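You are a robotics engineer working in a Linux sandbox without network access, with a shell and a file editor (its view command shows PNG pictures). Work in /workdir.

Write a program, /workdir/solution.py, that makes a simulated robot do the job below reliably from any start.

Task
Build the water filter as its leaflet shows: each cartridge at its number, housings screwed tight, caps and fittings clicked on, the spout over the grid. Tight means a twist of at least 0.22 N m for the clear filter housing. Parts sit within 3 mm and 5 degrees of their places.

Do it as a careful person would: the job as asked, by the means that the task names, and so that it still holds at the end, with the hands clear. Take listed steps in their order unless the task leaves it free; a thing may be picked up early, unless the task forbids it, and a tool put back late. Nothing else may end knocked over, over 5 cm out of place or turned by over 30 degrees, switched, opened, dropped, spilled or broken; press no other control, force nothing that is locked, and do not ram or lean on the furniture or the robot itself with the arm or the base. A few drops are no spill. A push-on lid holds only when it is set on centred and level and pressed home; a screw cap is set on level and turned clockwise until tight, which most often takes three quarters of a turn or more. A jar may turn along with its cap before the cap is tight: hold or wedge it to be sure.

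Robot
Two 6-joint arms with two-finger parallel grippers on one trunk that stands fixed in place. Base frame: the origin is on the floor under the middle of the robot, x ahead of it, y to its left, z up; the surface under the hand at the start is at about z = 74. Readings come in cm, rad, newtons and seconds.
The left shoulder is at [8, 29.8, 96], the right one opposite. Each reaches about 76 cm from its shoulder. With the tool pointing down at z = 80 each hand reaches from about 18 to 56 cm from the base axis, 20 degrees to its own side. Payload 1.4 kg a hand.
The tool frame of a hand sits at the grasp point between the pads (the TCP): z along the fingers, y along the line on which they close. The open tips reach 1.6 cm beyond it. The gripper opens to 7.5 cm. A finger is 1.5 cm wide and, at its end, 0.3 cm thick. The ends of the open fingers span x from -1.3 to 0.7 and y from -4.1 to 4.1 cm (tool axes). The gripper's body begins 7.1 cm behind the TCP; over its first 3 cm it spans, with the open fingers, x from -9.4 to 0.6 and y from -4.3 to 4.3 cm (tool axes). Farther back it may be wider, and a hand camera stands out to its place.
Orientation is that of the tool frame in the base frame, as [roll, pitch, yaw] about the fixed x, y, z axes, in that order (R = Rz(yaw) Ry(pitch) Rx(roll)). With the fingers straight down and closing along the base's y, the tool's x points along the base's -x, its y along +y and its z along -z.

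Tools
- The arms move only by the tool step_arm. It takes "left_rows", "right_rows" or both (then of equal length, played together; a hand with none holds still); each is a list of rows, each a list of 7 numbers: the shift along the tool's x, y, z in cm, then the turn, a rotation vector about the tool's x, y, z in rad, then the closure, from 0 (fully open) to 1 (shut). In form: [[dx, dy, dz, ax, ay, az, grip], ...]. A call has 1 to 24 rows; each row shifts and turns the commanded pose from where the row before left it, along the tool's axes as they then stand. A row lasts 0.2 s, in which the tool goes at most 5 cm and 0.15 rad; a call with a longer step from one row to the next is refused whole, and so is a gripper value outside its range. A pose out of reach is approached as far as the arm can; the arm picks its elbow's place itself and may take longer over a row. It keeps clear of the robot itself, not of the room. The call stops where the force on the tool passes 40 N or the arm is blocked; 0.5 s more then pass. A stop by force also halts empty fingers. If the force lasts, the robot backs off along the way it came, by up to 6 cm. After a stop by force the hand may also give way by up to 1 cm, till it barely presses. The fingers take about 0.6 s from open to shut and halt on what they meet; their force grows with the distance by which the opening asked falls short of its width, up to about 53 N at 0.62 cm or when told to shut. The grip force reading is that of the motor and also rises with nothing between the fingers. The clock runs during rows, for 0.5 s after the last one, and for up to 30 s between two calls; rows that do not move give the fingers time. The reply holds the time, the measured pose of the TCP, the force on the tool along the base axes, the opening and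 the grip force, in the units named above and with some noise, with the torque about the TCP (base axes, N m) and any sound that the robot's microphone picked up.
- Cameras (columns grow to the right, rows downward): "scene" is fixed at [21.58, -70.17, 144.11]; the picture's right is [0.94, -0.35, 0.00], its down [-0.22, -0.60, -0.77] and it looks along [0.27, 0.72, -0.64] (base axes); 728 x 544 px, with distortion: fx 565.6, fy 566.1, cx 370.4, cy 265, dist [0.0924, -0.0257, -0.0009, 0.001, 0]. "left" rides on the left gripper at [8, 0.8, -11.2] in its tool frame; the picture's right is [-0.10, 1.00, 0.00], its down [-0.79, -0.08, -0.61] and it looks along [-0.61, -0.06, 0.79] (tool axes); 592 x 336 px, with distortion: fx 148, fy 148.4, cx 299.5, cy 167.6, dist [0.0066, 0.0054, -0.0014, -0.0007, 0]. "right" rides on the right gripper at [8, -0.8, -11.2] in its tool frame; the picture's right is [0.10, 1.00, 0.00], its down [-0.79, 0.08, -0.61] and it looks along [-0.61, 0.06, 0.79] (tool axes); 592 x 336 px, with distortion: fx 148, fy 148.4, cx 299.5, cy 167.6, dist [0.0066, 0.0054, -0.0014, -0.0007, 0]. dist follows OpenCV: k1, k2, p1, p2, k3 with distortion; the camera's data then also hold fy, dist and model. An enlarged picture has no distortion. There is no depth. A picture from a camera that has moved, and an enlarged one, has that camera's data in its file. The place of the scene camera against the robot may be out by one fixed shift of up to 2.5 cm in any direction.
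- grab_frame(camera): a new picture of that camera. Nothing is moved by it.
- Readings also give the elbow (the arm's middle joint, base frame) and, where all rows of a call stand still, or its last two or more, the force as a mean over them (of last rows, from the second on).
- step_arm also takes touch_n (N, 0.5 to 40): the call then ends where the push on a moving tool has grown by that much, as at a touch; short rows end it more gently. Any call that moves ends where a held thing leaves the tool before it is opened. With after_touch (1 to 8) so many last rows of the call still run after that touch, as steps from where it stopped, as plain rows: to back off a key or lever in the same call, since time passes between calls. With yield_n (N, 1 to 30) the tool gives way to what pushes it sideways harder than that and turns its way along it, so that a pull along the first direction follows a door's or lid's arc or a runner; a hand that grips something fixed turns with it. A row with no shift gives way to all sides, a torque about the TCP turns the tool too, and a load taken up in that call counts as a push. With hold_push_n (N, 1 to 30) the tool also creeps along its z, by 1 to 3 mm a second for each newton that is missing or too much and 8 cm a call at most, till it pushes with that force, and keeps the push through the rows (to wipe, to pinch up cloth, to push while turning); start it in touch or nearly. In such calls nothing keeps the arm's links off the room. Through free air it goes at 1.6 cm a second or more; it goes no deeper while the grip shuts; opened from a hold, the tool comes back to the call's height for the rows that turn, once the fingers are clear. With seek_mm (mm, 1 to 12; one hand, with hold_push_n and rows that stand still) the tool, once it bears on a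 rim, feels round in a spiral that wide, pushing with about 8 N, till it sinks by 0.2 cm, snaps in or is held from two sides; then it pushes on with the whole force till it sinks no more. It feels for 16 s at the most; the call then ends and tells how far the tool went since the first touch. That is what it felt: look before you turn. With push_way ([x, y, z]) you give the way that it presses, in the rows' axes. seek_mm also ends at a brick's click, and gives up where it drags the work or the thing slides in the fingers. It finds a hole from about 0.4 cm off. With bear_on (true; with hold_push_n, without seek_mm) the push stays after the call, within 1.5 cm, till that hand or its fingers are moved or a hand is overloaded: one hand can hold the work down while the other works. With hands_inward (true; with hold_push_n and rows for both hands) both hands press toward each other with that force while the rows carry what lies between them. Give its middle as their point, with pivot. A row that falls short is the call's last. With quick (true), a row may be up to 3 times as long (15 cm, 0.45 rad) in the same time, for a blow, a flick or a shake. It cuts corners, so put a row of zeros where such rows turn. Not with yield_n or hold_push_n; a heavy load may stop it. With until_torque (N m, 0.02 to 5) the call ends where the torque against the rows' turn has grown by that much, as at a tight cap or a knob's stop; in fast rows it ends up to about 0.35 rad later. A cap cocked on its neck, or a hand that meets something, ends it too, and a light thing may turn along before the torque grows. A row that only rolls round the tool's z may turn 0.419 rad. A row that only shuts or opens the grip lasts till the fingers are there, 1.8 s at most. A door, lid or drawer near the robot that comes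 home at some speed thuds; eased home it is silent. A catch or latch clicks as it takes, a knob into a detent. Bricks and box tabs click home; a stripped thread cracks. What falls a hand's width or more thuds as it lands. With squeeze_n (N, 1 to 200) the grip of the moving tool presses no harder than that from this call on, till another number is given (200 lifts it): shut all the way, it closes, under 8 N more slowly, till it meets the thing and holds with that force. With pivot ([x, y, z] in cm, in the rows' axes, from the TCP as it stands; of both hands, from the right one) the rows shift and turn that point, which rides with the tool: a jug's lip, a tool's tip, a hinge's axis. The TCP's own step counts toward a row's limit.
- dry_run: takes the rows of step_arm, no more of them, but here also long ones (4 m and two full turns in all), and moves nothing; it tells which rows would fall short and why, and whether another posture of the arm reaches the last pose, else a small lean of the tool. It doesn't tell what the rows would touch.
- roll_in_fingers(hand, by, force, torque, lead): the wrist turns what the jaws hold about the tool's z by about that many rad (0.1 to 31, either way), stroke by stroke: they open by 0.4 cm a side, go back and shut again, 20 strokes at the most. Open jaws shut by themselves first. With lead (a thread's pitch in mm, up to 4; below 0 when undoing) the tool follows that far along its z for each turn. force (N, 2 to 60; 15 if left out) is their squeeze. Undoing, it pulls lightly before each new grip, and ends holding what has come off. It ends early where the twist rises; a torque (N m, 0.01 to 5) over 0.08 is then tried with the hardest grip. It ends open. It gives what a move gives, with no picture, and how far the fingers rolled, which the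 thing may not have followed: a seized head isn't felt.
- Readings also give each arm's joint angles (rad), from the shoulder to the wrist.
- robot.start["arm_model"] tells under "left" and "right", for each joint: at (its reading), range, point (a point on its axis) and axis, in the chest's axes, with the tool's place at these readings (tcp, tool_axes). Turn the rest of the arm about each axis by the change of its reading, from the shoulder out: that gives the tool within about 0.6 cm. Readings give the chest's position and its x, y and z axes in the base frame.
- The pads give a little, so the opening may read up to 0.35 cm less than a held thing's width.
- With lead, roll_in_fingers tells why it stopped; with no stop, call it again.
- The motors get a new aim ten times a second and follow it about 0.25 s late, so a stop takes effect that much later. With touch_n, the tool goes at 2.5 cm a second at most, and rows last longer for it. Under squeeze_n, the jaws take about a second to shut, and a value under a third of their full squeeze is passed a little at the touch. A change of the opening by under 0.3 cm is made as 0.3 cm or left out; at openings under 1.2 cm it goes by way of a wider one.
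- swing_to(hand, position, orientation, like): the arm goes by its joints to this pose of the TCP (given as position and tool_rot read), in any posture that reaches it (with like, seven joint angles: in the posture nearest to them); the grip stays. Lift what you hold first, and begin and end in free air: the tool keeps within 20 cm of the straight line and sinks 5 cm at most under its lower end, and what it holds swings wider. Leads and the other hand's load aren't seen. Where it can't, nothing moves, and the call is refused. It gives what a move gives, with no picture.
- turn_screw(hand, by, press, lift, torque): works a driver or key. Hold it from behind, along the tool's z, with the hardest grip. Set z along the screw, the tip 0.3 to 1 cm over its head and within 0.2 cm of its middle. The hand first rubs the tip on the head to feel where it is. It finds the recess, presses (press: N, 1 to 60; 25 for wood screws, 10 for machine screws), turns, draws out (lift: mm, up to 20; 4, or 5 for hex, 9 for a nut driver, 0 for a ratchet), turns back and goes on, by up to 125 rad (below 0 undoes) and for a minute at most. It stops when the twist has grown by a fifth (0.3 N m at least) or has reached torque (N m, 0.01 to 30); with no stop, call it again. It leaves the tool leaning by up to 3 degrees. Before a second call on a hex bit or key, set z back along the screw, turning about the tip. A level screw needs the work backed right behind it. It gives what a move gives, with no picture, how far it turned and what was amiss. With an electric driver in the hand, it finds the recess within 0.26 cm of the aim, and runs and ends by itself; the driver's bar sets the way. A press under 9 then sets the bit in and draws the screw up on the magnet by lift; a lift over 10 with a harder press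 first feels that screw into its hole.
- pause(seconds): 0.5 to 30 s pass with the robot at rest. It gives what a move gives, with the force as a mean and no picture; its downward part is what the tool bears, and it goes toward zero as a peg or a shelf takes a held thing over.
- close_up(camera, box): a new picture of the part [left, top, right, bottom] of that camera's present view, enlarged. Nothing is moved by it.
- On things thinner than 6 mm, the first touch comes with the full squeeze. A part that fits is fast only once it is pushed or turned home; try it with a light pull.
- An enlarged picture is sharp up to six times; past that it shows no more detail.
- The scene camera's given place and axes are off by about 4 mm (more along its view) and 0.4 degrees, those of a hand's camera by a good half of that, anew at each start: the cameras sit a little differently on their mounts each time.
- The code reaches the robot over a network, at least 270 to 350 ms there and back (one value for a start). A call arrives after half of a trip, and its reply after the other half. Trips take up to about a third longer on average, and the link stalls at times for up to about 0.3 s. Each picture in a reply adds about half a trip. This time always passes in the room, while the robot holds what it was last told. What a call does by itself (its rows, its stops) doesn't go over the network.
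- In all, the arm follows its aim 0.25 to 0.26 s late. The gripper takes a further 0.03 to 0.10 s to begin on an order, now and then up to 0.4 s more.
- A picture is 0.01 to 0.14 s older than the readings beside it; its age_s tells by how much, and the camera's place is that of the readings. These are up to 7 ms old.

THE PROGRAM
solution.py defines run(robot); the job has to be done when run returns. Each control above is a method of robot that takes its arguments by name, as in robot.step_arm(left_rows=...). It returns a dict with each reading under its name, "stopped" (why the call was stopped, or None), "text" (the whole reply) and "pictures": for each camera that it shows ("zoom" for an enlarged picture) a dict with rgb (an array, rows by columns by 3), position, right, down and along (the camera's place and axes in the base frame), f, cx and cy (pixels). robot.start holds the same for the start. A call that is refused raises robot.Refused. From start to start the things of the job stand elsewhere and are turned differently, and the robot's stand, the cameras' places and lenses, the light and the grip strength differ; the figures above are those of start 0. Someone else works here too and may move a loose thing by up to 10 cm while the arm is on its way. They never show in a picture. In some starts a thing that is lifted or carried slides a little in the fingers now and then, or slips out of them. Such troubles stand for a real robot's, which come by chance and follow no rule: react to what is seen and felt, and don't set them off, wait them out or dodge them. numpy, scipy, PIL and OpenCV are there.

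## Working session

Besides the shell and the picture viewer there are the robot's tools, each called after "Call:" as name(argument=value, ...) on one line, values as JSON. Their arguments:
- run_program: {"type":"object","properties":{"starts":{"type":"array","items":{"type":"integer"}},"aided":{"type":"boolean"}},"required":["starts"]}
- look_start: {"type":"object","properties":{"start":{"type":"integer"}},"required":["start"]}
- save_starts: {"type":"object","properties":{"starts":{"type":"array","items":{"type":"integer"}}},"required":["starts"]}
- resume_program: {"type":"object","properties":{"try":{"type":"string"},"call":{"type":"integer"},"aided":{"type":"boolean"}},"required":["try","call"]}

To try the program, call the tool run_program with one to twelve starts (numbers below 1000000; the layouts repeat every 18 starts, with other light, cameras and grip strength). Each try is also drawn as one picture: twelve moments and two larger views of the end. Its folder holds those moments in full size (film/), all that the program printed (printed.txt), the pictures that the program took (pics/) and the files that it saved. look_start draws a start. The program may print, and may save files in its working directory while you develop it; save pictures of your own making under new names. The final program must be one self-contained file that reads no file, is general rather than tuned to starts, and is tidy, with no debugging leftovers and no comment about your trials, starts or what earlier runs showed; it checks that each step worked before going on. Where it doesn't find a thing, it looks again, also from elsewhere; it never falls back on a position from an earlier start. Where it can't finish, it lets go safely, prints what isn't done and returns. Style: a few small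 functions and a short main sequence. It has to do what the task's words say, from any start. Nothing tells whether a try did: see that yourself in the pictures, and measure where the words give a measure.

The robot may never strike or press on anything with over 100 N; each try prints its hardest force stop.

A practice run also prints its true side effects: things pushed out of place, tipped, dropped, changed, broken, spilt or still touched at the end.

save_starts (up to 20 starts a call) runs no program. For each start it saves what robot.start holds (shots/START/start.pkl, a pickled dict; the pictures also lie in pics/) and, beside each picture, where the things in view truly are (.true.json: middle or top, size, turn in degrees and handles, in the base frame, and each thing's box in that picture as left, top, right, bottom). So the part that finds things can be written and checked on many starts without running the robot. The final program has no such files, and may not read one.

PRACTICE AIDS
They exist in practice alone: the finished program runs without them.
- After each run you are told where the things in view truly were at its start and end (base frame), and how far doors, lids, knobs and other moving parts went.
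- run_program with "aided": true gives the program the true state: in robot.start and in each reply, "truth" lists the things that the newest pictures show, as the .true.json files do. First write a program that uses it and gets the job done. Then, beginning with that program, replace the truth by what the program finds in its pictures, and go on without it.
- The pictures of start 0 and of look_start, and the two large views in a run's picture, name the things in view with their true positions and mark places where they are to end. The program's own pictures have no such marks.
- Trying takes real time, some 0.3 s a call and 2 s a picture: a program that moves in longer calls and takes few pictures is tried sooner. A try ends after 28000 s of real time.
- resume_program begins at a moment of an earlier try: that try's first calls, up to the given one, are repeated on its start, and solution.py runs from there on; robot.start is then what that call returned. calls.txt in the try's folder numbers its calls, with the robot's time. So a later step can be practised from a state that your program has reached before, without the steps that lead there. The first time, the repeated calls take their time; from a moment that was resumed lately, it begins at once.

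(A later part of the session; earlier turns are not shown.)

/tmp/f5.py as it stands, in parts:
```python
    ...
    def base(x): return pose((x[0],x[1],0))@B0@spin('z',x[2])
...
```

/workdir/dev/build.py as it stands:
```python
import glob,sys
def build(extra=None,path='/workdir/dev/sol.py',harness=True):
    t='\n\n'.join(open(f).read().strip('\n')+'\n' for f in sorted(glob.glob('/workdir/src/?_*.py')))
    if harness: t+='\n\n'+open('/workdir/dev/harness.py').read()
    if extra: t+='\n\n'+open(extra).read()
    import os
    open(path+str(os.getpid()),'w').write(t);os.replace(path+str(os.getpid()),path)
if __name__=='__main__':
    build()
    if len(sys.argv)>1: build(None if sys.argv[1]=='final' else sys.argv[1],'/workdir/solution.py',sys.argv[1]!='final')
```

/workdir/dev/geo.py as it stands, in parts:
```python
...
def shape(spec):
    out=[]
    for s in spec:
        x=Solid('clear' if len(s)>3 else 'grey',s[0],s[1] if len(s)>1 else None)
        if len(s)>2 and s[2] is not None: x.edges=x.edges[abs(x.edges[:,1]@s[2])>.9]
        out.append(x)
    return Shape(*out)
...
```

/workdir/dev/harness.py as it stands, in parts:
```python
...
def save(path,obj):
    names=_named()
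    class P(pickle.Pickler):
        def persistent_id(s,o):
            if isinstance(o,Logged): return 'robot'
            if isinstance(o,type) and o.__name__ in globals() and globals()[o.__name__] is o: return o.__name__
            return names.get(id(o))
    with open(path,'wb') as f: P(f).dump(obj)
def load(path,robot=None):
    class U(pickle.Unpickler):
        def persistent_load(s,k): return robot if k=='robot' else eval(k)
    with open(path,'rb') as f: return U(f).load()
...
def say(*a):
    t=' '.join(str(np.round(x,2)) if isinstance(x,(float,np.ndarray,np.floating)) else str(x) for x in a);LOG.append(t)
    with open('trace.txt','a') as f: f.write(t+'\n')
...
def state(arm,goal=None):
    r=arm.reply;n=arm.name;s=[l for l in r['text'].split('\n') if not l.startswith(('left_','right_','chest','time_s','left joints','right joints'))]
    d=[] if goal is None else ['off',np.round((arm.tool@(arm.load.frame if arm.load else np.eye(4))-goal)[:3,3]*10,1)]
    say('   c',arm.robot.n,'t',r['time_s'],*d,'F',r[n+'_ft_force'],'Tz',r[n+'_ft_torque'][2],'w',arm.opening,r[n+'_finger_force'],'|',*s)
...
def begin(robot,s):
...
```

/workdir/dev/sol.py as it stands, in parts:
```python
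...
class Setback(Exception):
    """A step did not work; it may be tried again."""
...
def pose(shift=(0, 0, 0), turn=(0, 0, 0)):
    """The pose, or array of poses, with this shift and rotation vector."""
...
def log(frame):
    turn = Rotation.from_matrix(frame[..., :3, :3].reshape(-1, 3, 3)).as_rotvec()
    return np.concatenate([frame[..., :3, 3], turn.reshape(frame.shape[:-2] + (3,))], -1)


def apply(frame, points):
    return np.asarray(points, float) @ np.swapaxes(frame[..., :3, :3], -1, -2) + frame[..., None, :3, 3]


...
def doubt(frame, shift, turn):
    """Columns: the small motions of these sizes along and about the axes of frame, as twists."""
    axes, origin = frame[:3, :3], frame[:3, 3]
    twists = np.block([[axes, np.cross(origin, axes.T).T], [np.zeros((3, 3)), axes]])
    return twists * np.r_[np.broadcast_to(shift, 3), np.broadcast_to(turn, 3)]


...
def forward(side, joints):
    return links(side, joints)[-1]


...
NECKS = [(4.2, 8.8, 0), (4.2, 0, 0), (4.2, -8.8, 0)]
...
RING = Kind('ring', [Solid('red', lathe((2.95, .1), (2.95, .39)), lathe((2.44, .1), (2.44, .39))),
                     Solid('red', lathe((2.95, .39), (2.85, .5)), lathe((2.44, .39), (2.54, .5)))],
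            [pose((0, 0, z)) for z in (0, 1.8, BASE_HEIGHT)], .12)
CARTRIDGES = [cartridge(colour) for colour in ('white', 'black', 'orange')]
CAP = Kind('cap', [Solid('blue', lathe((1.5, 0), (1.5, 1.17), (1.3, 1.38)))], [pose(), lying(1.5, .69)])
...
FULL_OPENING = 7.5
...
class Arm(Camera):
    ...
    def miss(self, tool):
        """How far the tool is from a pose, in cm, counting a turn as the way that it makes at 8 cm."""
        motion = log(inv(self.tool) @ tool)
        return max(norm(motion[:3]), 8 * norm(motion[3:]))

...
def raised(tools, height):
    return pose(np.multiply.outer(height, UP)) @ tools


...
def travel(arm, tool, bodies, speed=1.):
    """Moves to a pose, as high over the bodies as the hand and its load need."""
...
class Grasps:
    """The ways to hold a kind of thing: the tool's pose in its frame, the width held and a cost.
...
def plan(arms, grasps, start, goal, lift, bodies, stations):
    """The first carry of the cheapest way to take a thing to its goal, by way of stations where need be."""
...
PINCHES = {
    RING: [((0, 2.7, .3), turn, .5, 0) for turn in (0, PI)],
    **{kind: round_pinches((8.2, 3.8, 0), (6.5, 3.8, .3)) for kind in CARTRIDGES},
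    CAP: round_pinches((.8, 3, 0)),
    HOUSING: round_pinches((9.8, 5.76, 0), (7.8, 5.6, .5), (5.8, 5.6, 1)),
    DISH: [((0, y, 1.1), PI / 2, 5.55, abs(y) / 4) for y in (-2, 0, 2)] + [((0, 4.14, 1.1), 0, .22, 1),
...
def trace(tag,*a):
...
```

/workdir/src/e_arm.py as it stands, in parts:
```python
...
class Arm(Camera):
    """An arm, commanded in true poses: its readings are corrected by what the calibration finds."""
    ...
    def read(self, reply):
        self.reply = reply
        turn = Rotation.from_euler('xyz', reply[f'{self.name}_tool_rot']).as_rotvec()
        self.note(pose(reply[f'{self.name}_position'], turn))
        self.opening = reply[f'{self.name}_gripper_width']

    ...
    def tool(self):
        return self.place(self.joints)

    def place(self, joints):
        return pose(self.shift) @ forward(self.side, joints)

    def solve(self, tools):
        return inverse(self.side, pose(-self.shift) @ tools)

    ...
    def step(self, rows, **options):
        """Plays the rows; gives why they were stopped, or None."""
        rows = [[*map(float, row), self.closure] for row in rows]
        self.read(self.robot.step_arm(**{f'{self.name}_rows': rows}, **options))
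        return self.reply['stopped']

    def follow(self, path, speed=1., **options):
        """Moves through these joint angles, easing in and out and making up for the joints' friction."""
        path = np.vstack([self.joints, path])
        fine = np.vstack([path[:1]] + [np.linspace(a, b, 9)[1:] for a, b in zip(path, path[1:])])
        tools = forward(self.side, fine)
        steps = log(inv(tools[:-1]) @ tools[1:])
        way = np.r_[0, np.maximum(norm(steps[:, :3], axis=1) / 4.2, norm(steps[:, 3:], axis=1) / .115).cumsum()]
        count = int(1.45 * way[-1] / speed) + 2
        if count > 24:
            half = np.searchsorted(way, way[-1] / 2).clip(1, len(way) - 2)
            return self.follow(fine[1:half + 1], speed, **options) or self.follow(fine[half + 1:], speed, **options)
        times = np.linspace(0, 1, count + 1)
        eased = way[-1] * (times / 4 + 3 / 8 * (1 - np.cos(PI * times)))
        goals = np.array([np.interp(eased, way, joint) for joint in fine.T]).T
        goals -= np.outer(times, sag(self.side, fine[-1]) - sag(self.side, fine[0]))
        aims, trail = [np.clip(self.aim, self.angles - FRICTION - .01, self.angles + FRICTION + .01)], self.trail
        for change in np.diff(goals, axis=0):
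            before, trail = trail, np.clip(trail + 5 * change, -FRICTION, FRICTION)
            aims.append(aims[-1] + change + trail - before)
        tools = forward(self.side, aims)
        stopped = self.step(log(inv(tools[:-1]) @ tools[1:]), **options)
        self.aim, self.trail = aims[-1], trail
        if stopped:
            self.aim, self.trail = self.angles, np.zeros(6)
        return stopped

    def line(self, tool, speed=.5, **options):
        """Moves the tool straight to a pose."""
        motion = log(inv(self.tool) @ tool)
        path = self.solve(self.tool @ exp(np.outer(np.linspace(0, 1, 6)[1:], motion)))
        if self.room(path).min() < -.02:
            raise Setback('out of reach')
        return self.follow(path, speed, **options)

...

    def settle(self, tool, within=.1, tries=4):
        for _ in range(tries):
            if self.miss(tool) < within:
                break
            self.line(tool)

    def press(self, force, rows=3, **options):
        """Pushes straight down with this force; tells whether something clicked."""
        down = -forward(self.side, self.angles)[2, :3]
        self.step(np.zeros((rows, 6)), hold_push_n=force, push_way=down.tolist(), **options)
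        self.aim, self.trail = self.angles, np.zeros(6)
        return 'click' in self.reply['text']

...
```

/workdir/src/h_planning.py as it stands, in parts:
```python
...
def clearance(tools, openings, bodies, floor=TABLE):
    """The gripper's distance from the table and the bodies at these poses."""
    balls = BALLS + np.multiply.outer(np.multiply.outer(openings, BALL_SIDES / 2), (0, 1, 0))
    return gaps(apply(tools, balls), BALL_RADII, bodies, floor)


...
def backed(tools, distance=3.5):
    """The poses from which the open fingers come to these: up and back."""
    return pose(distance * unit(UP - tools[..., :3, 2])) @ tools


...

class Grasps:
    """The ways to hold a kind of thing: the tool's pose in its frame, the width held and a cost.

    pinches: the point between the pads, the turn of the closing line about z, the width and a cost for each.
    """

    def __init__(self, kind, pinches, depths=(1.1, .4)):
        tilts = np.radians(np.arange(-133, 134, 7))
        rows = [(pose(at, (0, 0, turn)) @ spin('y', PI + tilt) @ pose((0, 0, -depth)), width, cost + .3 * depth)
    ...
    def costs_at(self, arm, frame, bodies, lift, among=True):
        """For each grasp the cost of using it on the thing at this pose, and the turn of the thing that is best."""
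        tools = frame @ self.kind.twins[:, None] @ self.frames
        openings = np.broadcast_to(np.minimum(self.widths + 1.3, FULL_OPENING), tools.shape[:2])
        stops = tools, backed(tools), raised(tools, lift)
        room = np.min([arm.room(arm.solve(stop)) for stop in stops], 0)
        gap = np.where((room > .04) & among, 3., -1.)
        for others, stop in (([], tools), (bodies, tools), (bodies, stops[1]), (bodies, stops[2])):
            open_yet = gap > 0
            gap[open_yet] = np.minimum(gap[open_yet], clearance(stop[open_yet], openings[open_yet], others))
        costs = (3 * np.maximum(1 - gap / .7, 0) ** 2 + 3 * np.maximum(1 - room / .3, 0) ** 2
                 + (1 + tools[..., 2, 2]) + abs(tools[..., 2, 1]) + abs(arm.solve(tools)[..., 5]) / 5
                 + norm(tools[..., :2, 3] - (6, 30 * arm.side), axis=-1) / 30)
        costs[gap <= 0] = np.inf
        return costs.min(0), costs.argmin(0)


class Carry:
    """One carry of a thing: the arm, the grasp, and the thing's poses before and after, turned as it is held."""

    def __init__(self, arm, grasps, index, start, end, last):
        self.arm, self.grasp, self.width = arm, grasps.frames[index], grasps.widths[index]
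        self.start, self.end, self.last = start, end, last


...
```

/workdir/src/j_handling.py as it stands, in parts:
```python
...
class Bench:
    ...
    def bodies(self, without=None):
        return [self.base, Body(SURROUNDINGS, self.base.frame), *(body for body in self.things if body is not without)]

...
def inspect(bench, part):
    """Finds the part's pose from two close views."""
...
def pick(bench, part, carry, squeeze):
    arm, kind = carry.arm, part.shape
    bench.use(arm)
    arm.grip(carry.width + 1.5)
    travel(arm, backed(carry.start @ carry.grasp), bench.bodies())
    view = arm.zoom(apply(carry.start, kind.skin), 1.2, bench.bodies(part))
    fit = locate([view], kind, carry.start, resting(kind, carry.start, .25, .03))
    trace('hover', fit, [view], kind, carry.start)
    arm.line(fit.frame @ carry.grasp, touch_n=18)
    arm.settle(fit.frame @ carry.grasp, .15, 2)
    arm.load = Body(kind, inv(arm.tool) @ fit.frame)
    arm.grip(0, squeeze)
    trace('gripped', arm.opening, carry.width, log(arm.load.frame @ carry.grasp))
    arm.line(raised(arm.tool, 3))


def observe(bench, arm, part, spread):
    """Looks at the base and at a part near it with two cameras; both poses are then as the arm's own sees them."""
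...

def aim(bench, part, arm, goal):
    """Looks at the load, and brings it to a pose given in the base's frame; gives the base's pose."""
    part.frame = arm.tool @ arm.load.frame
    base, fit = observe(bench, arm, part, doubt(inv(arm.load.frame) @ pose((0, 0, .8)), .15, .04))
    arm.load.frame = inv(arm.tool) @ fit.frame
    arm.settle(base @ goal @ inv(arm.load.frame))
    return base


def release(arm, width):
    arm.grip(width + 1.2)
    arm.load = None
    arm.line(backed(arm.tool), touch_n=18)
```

```bash
cd /workdir
python - <<'E'
def sub(f,a,b):
    t=open(f).read();assert a in t,(f,a);open(f,'w').write(t.replace(a,b))
t=open('src/e_arm.py').read()
z=t[t.index('    def settle('):t.index('    def press')]
sub('src/e_arm.py',z,'''    def centre(self, point, goal, within=.06):
        """Brings a point that rides with the tool over a goal, by the two joints with the least friction."""
        joints = np.eye(6)[[0, 2]]
        for _ in range(8):
            here = apply(self.tool, [point])[0]
            if norm((goal - here)[:2]) < within:
                break
            slopes = (apply(self.place(self.joints + 1e-3 * joints), [point])[:, 0] - here).T / 1e-3
            aims = self.aim, self.aim + np.linalg.solve(slopes[:2], (goal - here)[:2]) * (.9, .6) @ joints
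            self.play(aims)

''')
sub('src/e_arm.py','''        tools = forward(self.side, aims)
        stopped = self.step(log(inv(tools[:-1]) @ tools[1:]), **options)
        self.aim, self.trail = aims[-1], trail
        if stopped:
            self.aim, self.trail = self.angles, np.zeros(6)
        return stopped
''','''        self.trail = trail
        return self.play(aims, **options)
''')
sub('src/e_arm.py','''    def follow(self''','''    def play(self, aims, **options):
        """Commands these joint angles one after another, from the first, which is the present command."""
        tools = forward(self.side, aims)
        stopped = self.step(log(inv(tools[:-1]) @ tools[1:]), **options)
        self.aim, self.trail = (self.angles, np.zeros(6)) if stopped else (aims[-1], self.trail)
        return stopped

    def follow(self''')
sub('src/j_handling.py',"    arm.settle(fit.frame @ carry.grasp, .15, 2)\n","    arm.centre((0, 0, 0), (fit.frame @ carry.grasp)[:3, 3], .15)\n")
sub('src/j_handling.py',"    arm.settle(base @ goal @ inv(arm.load.frame))\n","    arm.line(base @ goal @ inv(arm.load.frame), .3)\n    arm.centre(arm.load.frame[:3, 3], (base @ goal)[:3, 3])\n")
sub('dev/harness.py',"'left joints','right joints'","'left joints','right joints','right_','left_'")
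sub('dev/harness.py',"""    d=[] if goal is None else ['off',np.round((arm.tool@(arm.load.frame if arm.load else np.eye(4))-goal)[:3,3]*10,1)]""","""    T=arm.tool@(arm.load.frame if arm.load else np.eye(4));d=[] if goal is None else ['off',np.round((T-goal)[:3,3]*10,1),np.degrees(T[:2,2]).round(1)]""")
E
cat > dev/x6.py <<'E'
def see(bench,arm,part):
    part.frame=arm.tool@arm.load.frame;b,f=observe(bench,arm,part,doubt(inv(arm.load.frame),.2,.04));arm.load.frame=inv(arm.tool)@f.frame
def fetch(bench,kind,at,hover,sq,depths=(1.1,.4)):
    b=bench.base.frame;done=bench.__dict__.setdefault('done',[])
    part=[x for x in bench.things if x.shape is kind and x not in done][0];done.append(part)
    say('==',kind.name,bench.arms[0].robot.n);inspect(bench,part)
    c=plan(bench.arms,Grasps(kind,PINCHES[kind],depths),part.frame,b@pose((*at[:2],at[2]+(hover if kind is RING else 0))),hover+1,bench.bodies(part),lambda:[]);arm=c.arm
    say('  arm',arm.name,'grasp',log(c.grasp),'lean',np.degrees(np.arccos(-c.grasp[2,2])))
    pick(bench,part,c,sq);state(arm)
    end=inv(b)@c.end;end[2,3]=at[2]
    travel(arm,b@raised(end,hover+1.5)@inv(arm.load.frame),bench.bodies(part),.8)
    bb=aim(bench,part,arm,raised(end,hover+.1));state(arm,bb@end)
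    bb=aim(bench,part,arm,raised(end,hover));state(arm,bb@end)
    return part,c,arm,bb@end
def finish(bench,part,c,arm,end):
    release(arm,c.width);state(arm);part.frame=end;b,f=observe(bench,arm,part,doubt(np.eye(4),.25,.04));part.frame=bench.base.frame@inv(b)@f.frame
    save(f'state{arm.robot.n}.pkl',(bench,arm.robot.n))
def run(robot):
    robot,bench=begin(robot,17)
    for at in NECKS:
        finish(bench,*fetch(bench,RING,at,1.95,30,(1.2,)))
    for kind,at,opt in zip(CARTRIDGES,NECKS,({},dict(seek_mm=4),{})):
        part,c,arm,end=fetch(bench,kind,at,3.3,200)
        for F in(5,15,30):
            arm.press(F,**opt);state(arm,end);opt={}
        see(bench,arm,part);finish(bench,part,c,arm,end)
    for at,opt in zip(NECKS,({},dict(seek_mm=4),{})):
        part,c,arm,end=fetch(bench,CAP,(*at[:2],9.4),1.3,200)
        for F in(5,15,30):
            arm.press(F,**opt);state(arm,end);opt={}
        see(bench,arm,part);finish(bench,part,c,arm,end)
E
cd dev; python build.py x6.py
```

```text
(no output)
```

Call:
resume_program(try="010_start17", call=72, aided=true)

```text
start 17: the program crashed; ended at 248 s after 58 calls; force stops 0; side effects: filter seal is still touched; filter seal does not stay where it was left; picture: runs/017_start17/film.png
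truly, at the start (base frame, cm): red seal ring middle [51.3, -27.7, 76.0], turned -84.0 degrees; white filter cartridge middle [30.6, 12.8, 79.1], turned 62.0 degrees; red seal ring middle [52.3, -36.0, 76.0], turned -84.0 degrees; black filter cartridge middle [47.6, 29.2, 79.1], turned -127.0 degrees; red seal ring middle [53.2, -44.4, 76.0], turned -84.0 degrees; orange filter cartridge middle [45.0, 11.4, 79.1], turned -93.0 degrees; grey drip dish middle [24.6, -13.5, 74.8], turned -80.0 degrees; steel drip grid middle [35.1, -46.0, 75.1], turned -180.0 degrees; blue end cap middle [23.0, -2.9, 74.7], turned 43.0 degrees; clear filter housing middle [53.2, 10.8, 79.8], turned -97.0 degrees; blue end cap middle [21.1, 10.8, 74.7], turned 50.0 degrees; clear filter housing middle [62.7, 18.9, 79.8], turned -98.0 degrees; blue end cap middle [25.9, 25.3, 74.7], turned 37.0 degrees; clear filter housing middle [44.0, 18.8, 79.8], turned -67.0 degrees; curved spout middle [34.1, -38.9, 75.8], turned -113.0 degrees; black flow knob middle [26.6, -26.0, 75.2], turned 154.0 degrees
truly, at the end (base frame, cm): red seal ring middle [51.3, -27.7, 76.0], turned -84.0 degrees; white filter cartridge middle [30.6, 12.8, 79.1], turned 62.0 degrees; red seal ring middle [47.8, -8.6, 81.2], turned -17.0 degrees; black filter cartridge middle [47.6, 29.2, 79.1], turned -127.0 degrees; red seal ring middle [47.6, 0.4, 77.6], turned 68.0 degrees; orange filter cartridge middle [45.0, 11.4, 79.1], turned -93.0 degrees; grey drip dish middle [24.6, -13.5, 74.8], turned -80.0 degrees; steel drip grid middle [35.1, -46.0, 75.1], turned -180.0 degrees; blue end cap middle [23.0, -2.9, 74.7], turned 43.0 degrees; clear filter housing middle [53.2, 10.8, 79.8], turned -97.0 degrees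; blue end cap middle [21.1, 10.8, 74.7], turned 50.0 degrees; clear filter housing middle [62.7, 18.9, 79.8], turned -98.0 degrees; blue end cap middle [25.9, 25.3, 74.7], turned 37.0 degrees; clear filter housing middle [44.0, 18.8, 79.8], turned -67.0 degrees; curved spout middle [34.1, -38.9, 75.8], turned -113.0 degrees; black flow knob middle [26.6, -26.0, 75.2], turned 154.0 degrees
Traceback (most recent call last):
  File "solution.py", line 1292, in run
    finish(bench,*fetch(bench,RING,at,1.95,30,(1.2,)))
                  ~~~~~^^^^^^^^^^^^^^^^^^^^^^^^^^^^^^
  File "solution.py", line 1283, in fetch
    bb=aim(bench,part,arm,raised(end,hover+.1));state(arm,bb@end)
  File "solution.py", line 1192, in aim
    arm.line(base @ goal @ inv(arm.load.frame), .3)
    ~~~~~~~~^^^^^^^^^^^^^^^^^^^^^^^^^^^^^^^^^^^^^^^
  File "solution.py", line 670, in line
    raise Setback('out of reach')
<run_path>.Setback: out of reach
```

```bash
cd /workdir; grep -v '^  base\|^  scene' runs/017*/trace.txt | cut -c1-330; ls runs/017*/state*
```

```text
== ring 74
  inspect #2 ring sup 0.58 n 496 ov 0.69 d [-0.3  0.2 -1.1] mm tilt 5.0
  arm right grasp [-0.15  2.7   1.49  0.    3.02  0.  ] lean 7.0
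  hover #4 ring sup 0.90 n 364 d [ 0.  -0.1  1.7] mm tilt 3.6
  gripped 0.44 0.5 [ 0.07 -0.12  0.39  0.    0.    0.  ]
   c 84 t 168.9 F [-3.1, 0.9, -0.5] Tz 0.03 w 0.44 30.9 |
  part #7 ring sup 0.83 n 275 d [-1.4  1.6 -0.1] mm tilt 0.4
  foot: one [4.35 8.55 3.07] [0.01 0.02] two [4.35 8.55 3.07] [0.01 0.02] truth ([47.7, 0.3, 80.7], 1, 67.0)
   c 90 t 184.9 off [-0.  -0.4 21.3] [-0.7 -0.8] F [4.4, 4.1, -0.7] Tz 0.0 w 0.44 30.7 |
  part #11 ring sup 0.84 n 278 d [-0. -0. -0.] mm tilt 0.0
  foot: one [4.25 8.79 2.1 ] [-0.  0.] two [4.25 8.79 2.1 ] [-0.  0.] truth ([47.6, 0.5, 79.7], 1, 67.0)
   c 102 t 198.2 off [-0.6 -1.  20.2] [-0.8 -1.3] F [2.6, 3.2, 1.3] Tz -0.09 w 0.44 30.8 |
   c 104 t 201.8 F [-0.2, -0.3, -1.6] Tz -0.08 w 1.74 0.0 |
  part #15 ring sup 0.71 n 233 d [ 0.8 -4.6 -1.9] mm tilt 1.4
  foot: one [4.21 8.71 0.01] [-0.01 -0.05] two [ 4.24  8.75 -0.02] [ 0.01 -0.03] truth ([47.6, 0.4, 77.6], 0, 68.0)
== ring 107
  inspect #17 ring sup 0.51 n 437 ov 0.68 d [-0.4  0.4  0.4] mm tilt 5.8
  arm right grasp [ 0.    2.7   1.5  -3.14  0.    0.  ] lean 0.0
  hover #19 ring sup 0.92 n 376 d [-0.5 -0.8  0.3] mm tilt 2.2
  gripped 0.48 0.5 [ 0.03 -0.11 -0.01  0.02 -0.03 -0.01]
   c 125 t 238.1 F [1.3, 0.0, -1.4] Tz -0.04 w 0.48 30.6 |
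  part #22 ring sup 0.84 n 574 d [1.3 0.2 4.3] mm tilt 13.0
  foot: one [ 4.53 -0.28  3.62] [-0.04 -0.21] two [ 4.53 -0.28  3.61] [-0.04 -0.21] truth ([47.8, -8.6, 81.2], 12, -17.0)
runs/017_start17/state107.pkl
```

```bash
cd /workdir; python - <<'E'
def sub(f,a,b):
    t=open(f).read();assert a in t,(f,a);open(f,'w').write(t.replace(a,b))
t=open('src/h_planning.py').read()
z=t[t.index("        openings = np.broadcast_to"):t.index("class Carry")]
sub('src/h_planning.py',z,'''        costs = tool_costs(arm, tools, self.widths, bodies, lift, among)
        return costs.min(0), costs.argmin(0)


''')
sub('src/h_planning.py','class Grasps:','''def tool_costs(arm, tools, widths, bodies, lift, among=True):
    """How awkward these tool poses are for taking or leaving a thing; infinite where they can't be used."""
    openings = np.broadcast_to(np.minimum(widths + 1.3, FULL_OPENING), tools.shape[:-2])
    stops = tools, backed(tools), raised(tools, lift)
    room = np.min([arm.room(arm.solve(stop)) for stop in stops], 0)
    gap = np.where((room > .04) & among, 3., -1.)
    for others, stop in (([], tools), (bodies, tools), (bodies, stops[1]), (bodies, stops[2])):
        open_yet = gap > 0
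        gap[open_yet] = np.minimum(gap[open_yet], clearance(stop[open_yet], openings[open_yet], others))
    costs = (3 * np.maximum(1 - gap / .7, 0) ** 2 + 3 * np.maximum(1 - room / .35, 0) ** 2
             + (1 + tools[..., 2, 2]) + abs(tools[..., 2, 1]) + abs(arm.solve(tools)[..., 5]) / 5
             + norm(tools[..., :2, 3] - (6, 30 * arm.side), axis=-1) / 30)
    return np.where(gap > 0, costs, np.inf)


class Grasps:''')
t=open('src/j_handling.py').read()
z=t[t.index("def aim("):t.index("def release")]
sub('src/j_handling.py',z,'''def hover(bench, arm, part, seat, height):
    """Brings the load upright and centred to this height over a seat on the base; gives the seat's pose."""
    base, kind = bench.base.frame, part.shape
    for rise in (2, .3, 0, 0, 0):
        seats = base @ seat @ kind.twins
        tools = raised(seats, height) @ inv(arm.load.frame)
        costs = tool_costs(arm, tools, arm.opening, bench.bodies(part), 2)
        costs += norm(arm.solve(tools) - arm.joints, axis=1) * (.2 if rise > 1 else 2)
        if costs.min() == np.inf:
            raise Setback('it is held so that it can\\'t be fitted')
        goal, tool = seats[costs.argmin()], raised(tools[costs.argmin()], rise)
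        if arm.miss(tool) > 2.5:
            travel(arm, tool, bench.bodies(part), .8)
        elif arm.miss(tool) > .25:
            arm.line(tool, .3)
        if rise == 0:
            arm.centre(arm.load.frame[:3, 3], goal[:3, 3])
        part.frame = arm.tool @ arm.load.frame
        seen, fit = observe(bench, arm, part, doubt(inv(arm.load.frame) @ pose((0, 0, .8)), .15, .04))
        goal, base, arm.load.frame = seen @ inv(base) @ goal, seen, inv(arm.tool) @ fit.frame
        off = log(inv(goal) @ fit.frame)
        state(arm, goal)
        if norm(off[:2]) < .08 and abs(off[2] - height) < .25 and norm(off[3:5]) < .035:
            break
    return goal


''')
sub('src/j_handling.py',"    arm.centre((0, 0, 0), (fit.frame @ carry.grasp)[:3, 3], .15)\n","""    trace('at', log(inv(fit.frame @ carry.grasp) @ arm.tool), arm.reply['stopped'])
    for _ in range(2):
        if arm.miss(fit.frame @ carry.grasp) > .2:
            arm.line(fit.frame @ carry.grasp, touch_n=18)
""")
E
python - <<'E'
t=open('/workdir/dev/x6.py').read()
a=t.index("    end=inv(b)@c.end");b=t.index("def finish")
t=t[:a]+"    return part,c,arm,hover(bench,arm,part,pose(at),hov)\n"+t[b:]
t=t.replace("at,hover,sq","at,hov,sq").replace("(hover if kind is RING else 0))),hover+1","(hov if kind is RING else 0))),hov+1").replace("1.95,30,(1.2,)","2.15,30,(1.0,)")
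open('/workdir/dev/x6.py','w').write(t)
E
cd dev; python build.py x6.py
```

```text
(no output)
```

Call:
resume_program(try="010_start17", call=72, aided=true)

```text
start 17: the program crashed; ended at 695 s after 351 calls; force stops 0; side effects: none; picture: runs/018_start17/film.png
truly, at the start (base frame, cm): red seal ring middle [51.3, -27.7, 76.0], turned -84.0 degrees; white filter cartridge middle [30.6, 12.8, 79.1], turned 62.0 degrees; red seal ring middle [52.3, -36.0, 76.0], turned -84.0 degrees; black filter cartridge middle [47.6, 29.2, 79.1], turned -127.0 degrees; red seal ring middle [53.2, -44.4, 76.0], turned -84.0 degrees; orange filter cartridge middle [45.0, 11.4, 79.1], turned -93.0 degrees; grey drip dish middle [24.6, -13.5, 74.8], turned -80.0 degrees; steel drip grid middle [35.1, -46.0, 75.1], turned -180.0 degrees; blue end cap middle [23.0, -2.9, 74.7], turned 43.0 degrees; clear filter housing middle [53.2, 10.8, 79.8], turned -97.0 degrees; blue end cap middle [21.1, 10.8, 74.7], turned 50.0 degrees; clear filter housing middle [62.7, 18.9, 79.8], turned -98.0 degrees; blue end cap middle [25.9, 25.3, 74.7], turned 37.0 degrees; clear filter housing middle [44.0, 18.8, 79.8], turned -67.0 degrees; curved spout middle [34.1, -38.9, 75.8], turned -113.0 degrees; black flow knob middle [26.6, -26.0, 75.2], turned 154.0 degrees
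truly, at the end (base frame, cm): red seal ring middle [47.5, -17.1, 77.6], turned 11.0 degrees; white filter cartridge middle [47.6, 0.5, 82.5], turned 68.0 degrees; red seal ring middle [47.6, -8.4, 77.6], turned -91.0 degrees; black filter cartridge middle [47.6, -8.3, 82.5], turned -180.0 degrees; red seal ring middle [47.4, 0.5, 77.6], turned 90.0 degrees; orange filter cartridge middle [47.6, -17.1, 82.5], turned -136.0 degrees; grey drip dish middle [24.6, -13.5, 74.8], turned -80.0 degrees; steel drip grid middle [35.1, -46.0, 75.1], turned -180.0 degrees; blue end cap middle [23.0, -2.9, 74.7], turned 43.0 degrees; clear filter housing middle [53.2, 10.8, 79.8], turned -97.0 degrees; clear filter housing middle [62.7, 18.9, 79.8], turned -98.0 degrees; blue end cap middle [25.9, 25.3, 74.7], turned 37.0 degrees; clear filter housing middle [44.0, 18.8, 79.8], turned -67.0 degrees; curved spout middle [34.1, -38.9, 75.8], turned -113.0 degrees; black flow knob middle [26.6, -26.0, 75.2], turned 154.0 degrees; grey inlet elbow middle [24.2, -34.1, 75.0], turned 176.0 degrees
Traceback (most recent call last):
  File "solution.py", line 1320, in run
    part,c,arm,end=fetch(bench,CAP,(*at[:2],9.4),1.3,200)
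                   ~~~~~^^^^^^^^^^^^^^^^^^^^^^^^^^^^^^^^^
  File "solution.py", line 1306, in fetch
    return part,c,arm,hover(bench,arm,part,pose(at),hov)
                      ~~~~~^^^^^^^^^^^^^^^^^^^^^^^^^^^^^
  File "solution.py", line 1204, in hover
    raise Setback('it is held so that it can\'t be fitted')
<run_path>.Setback: it is held so that it can't be fitted
```

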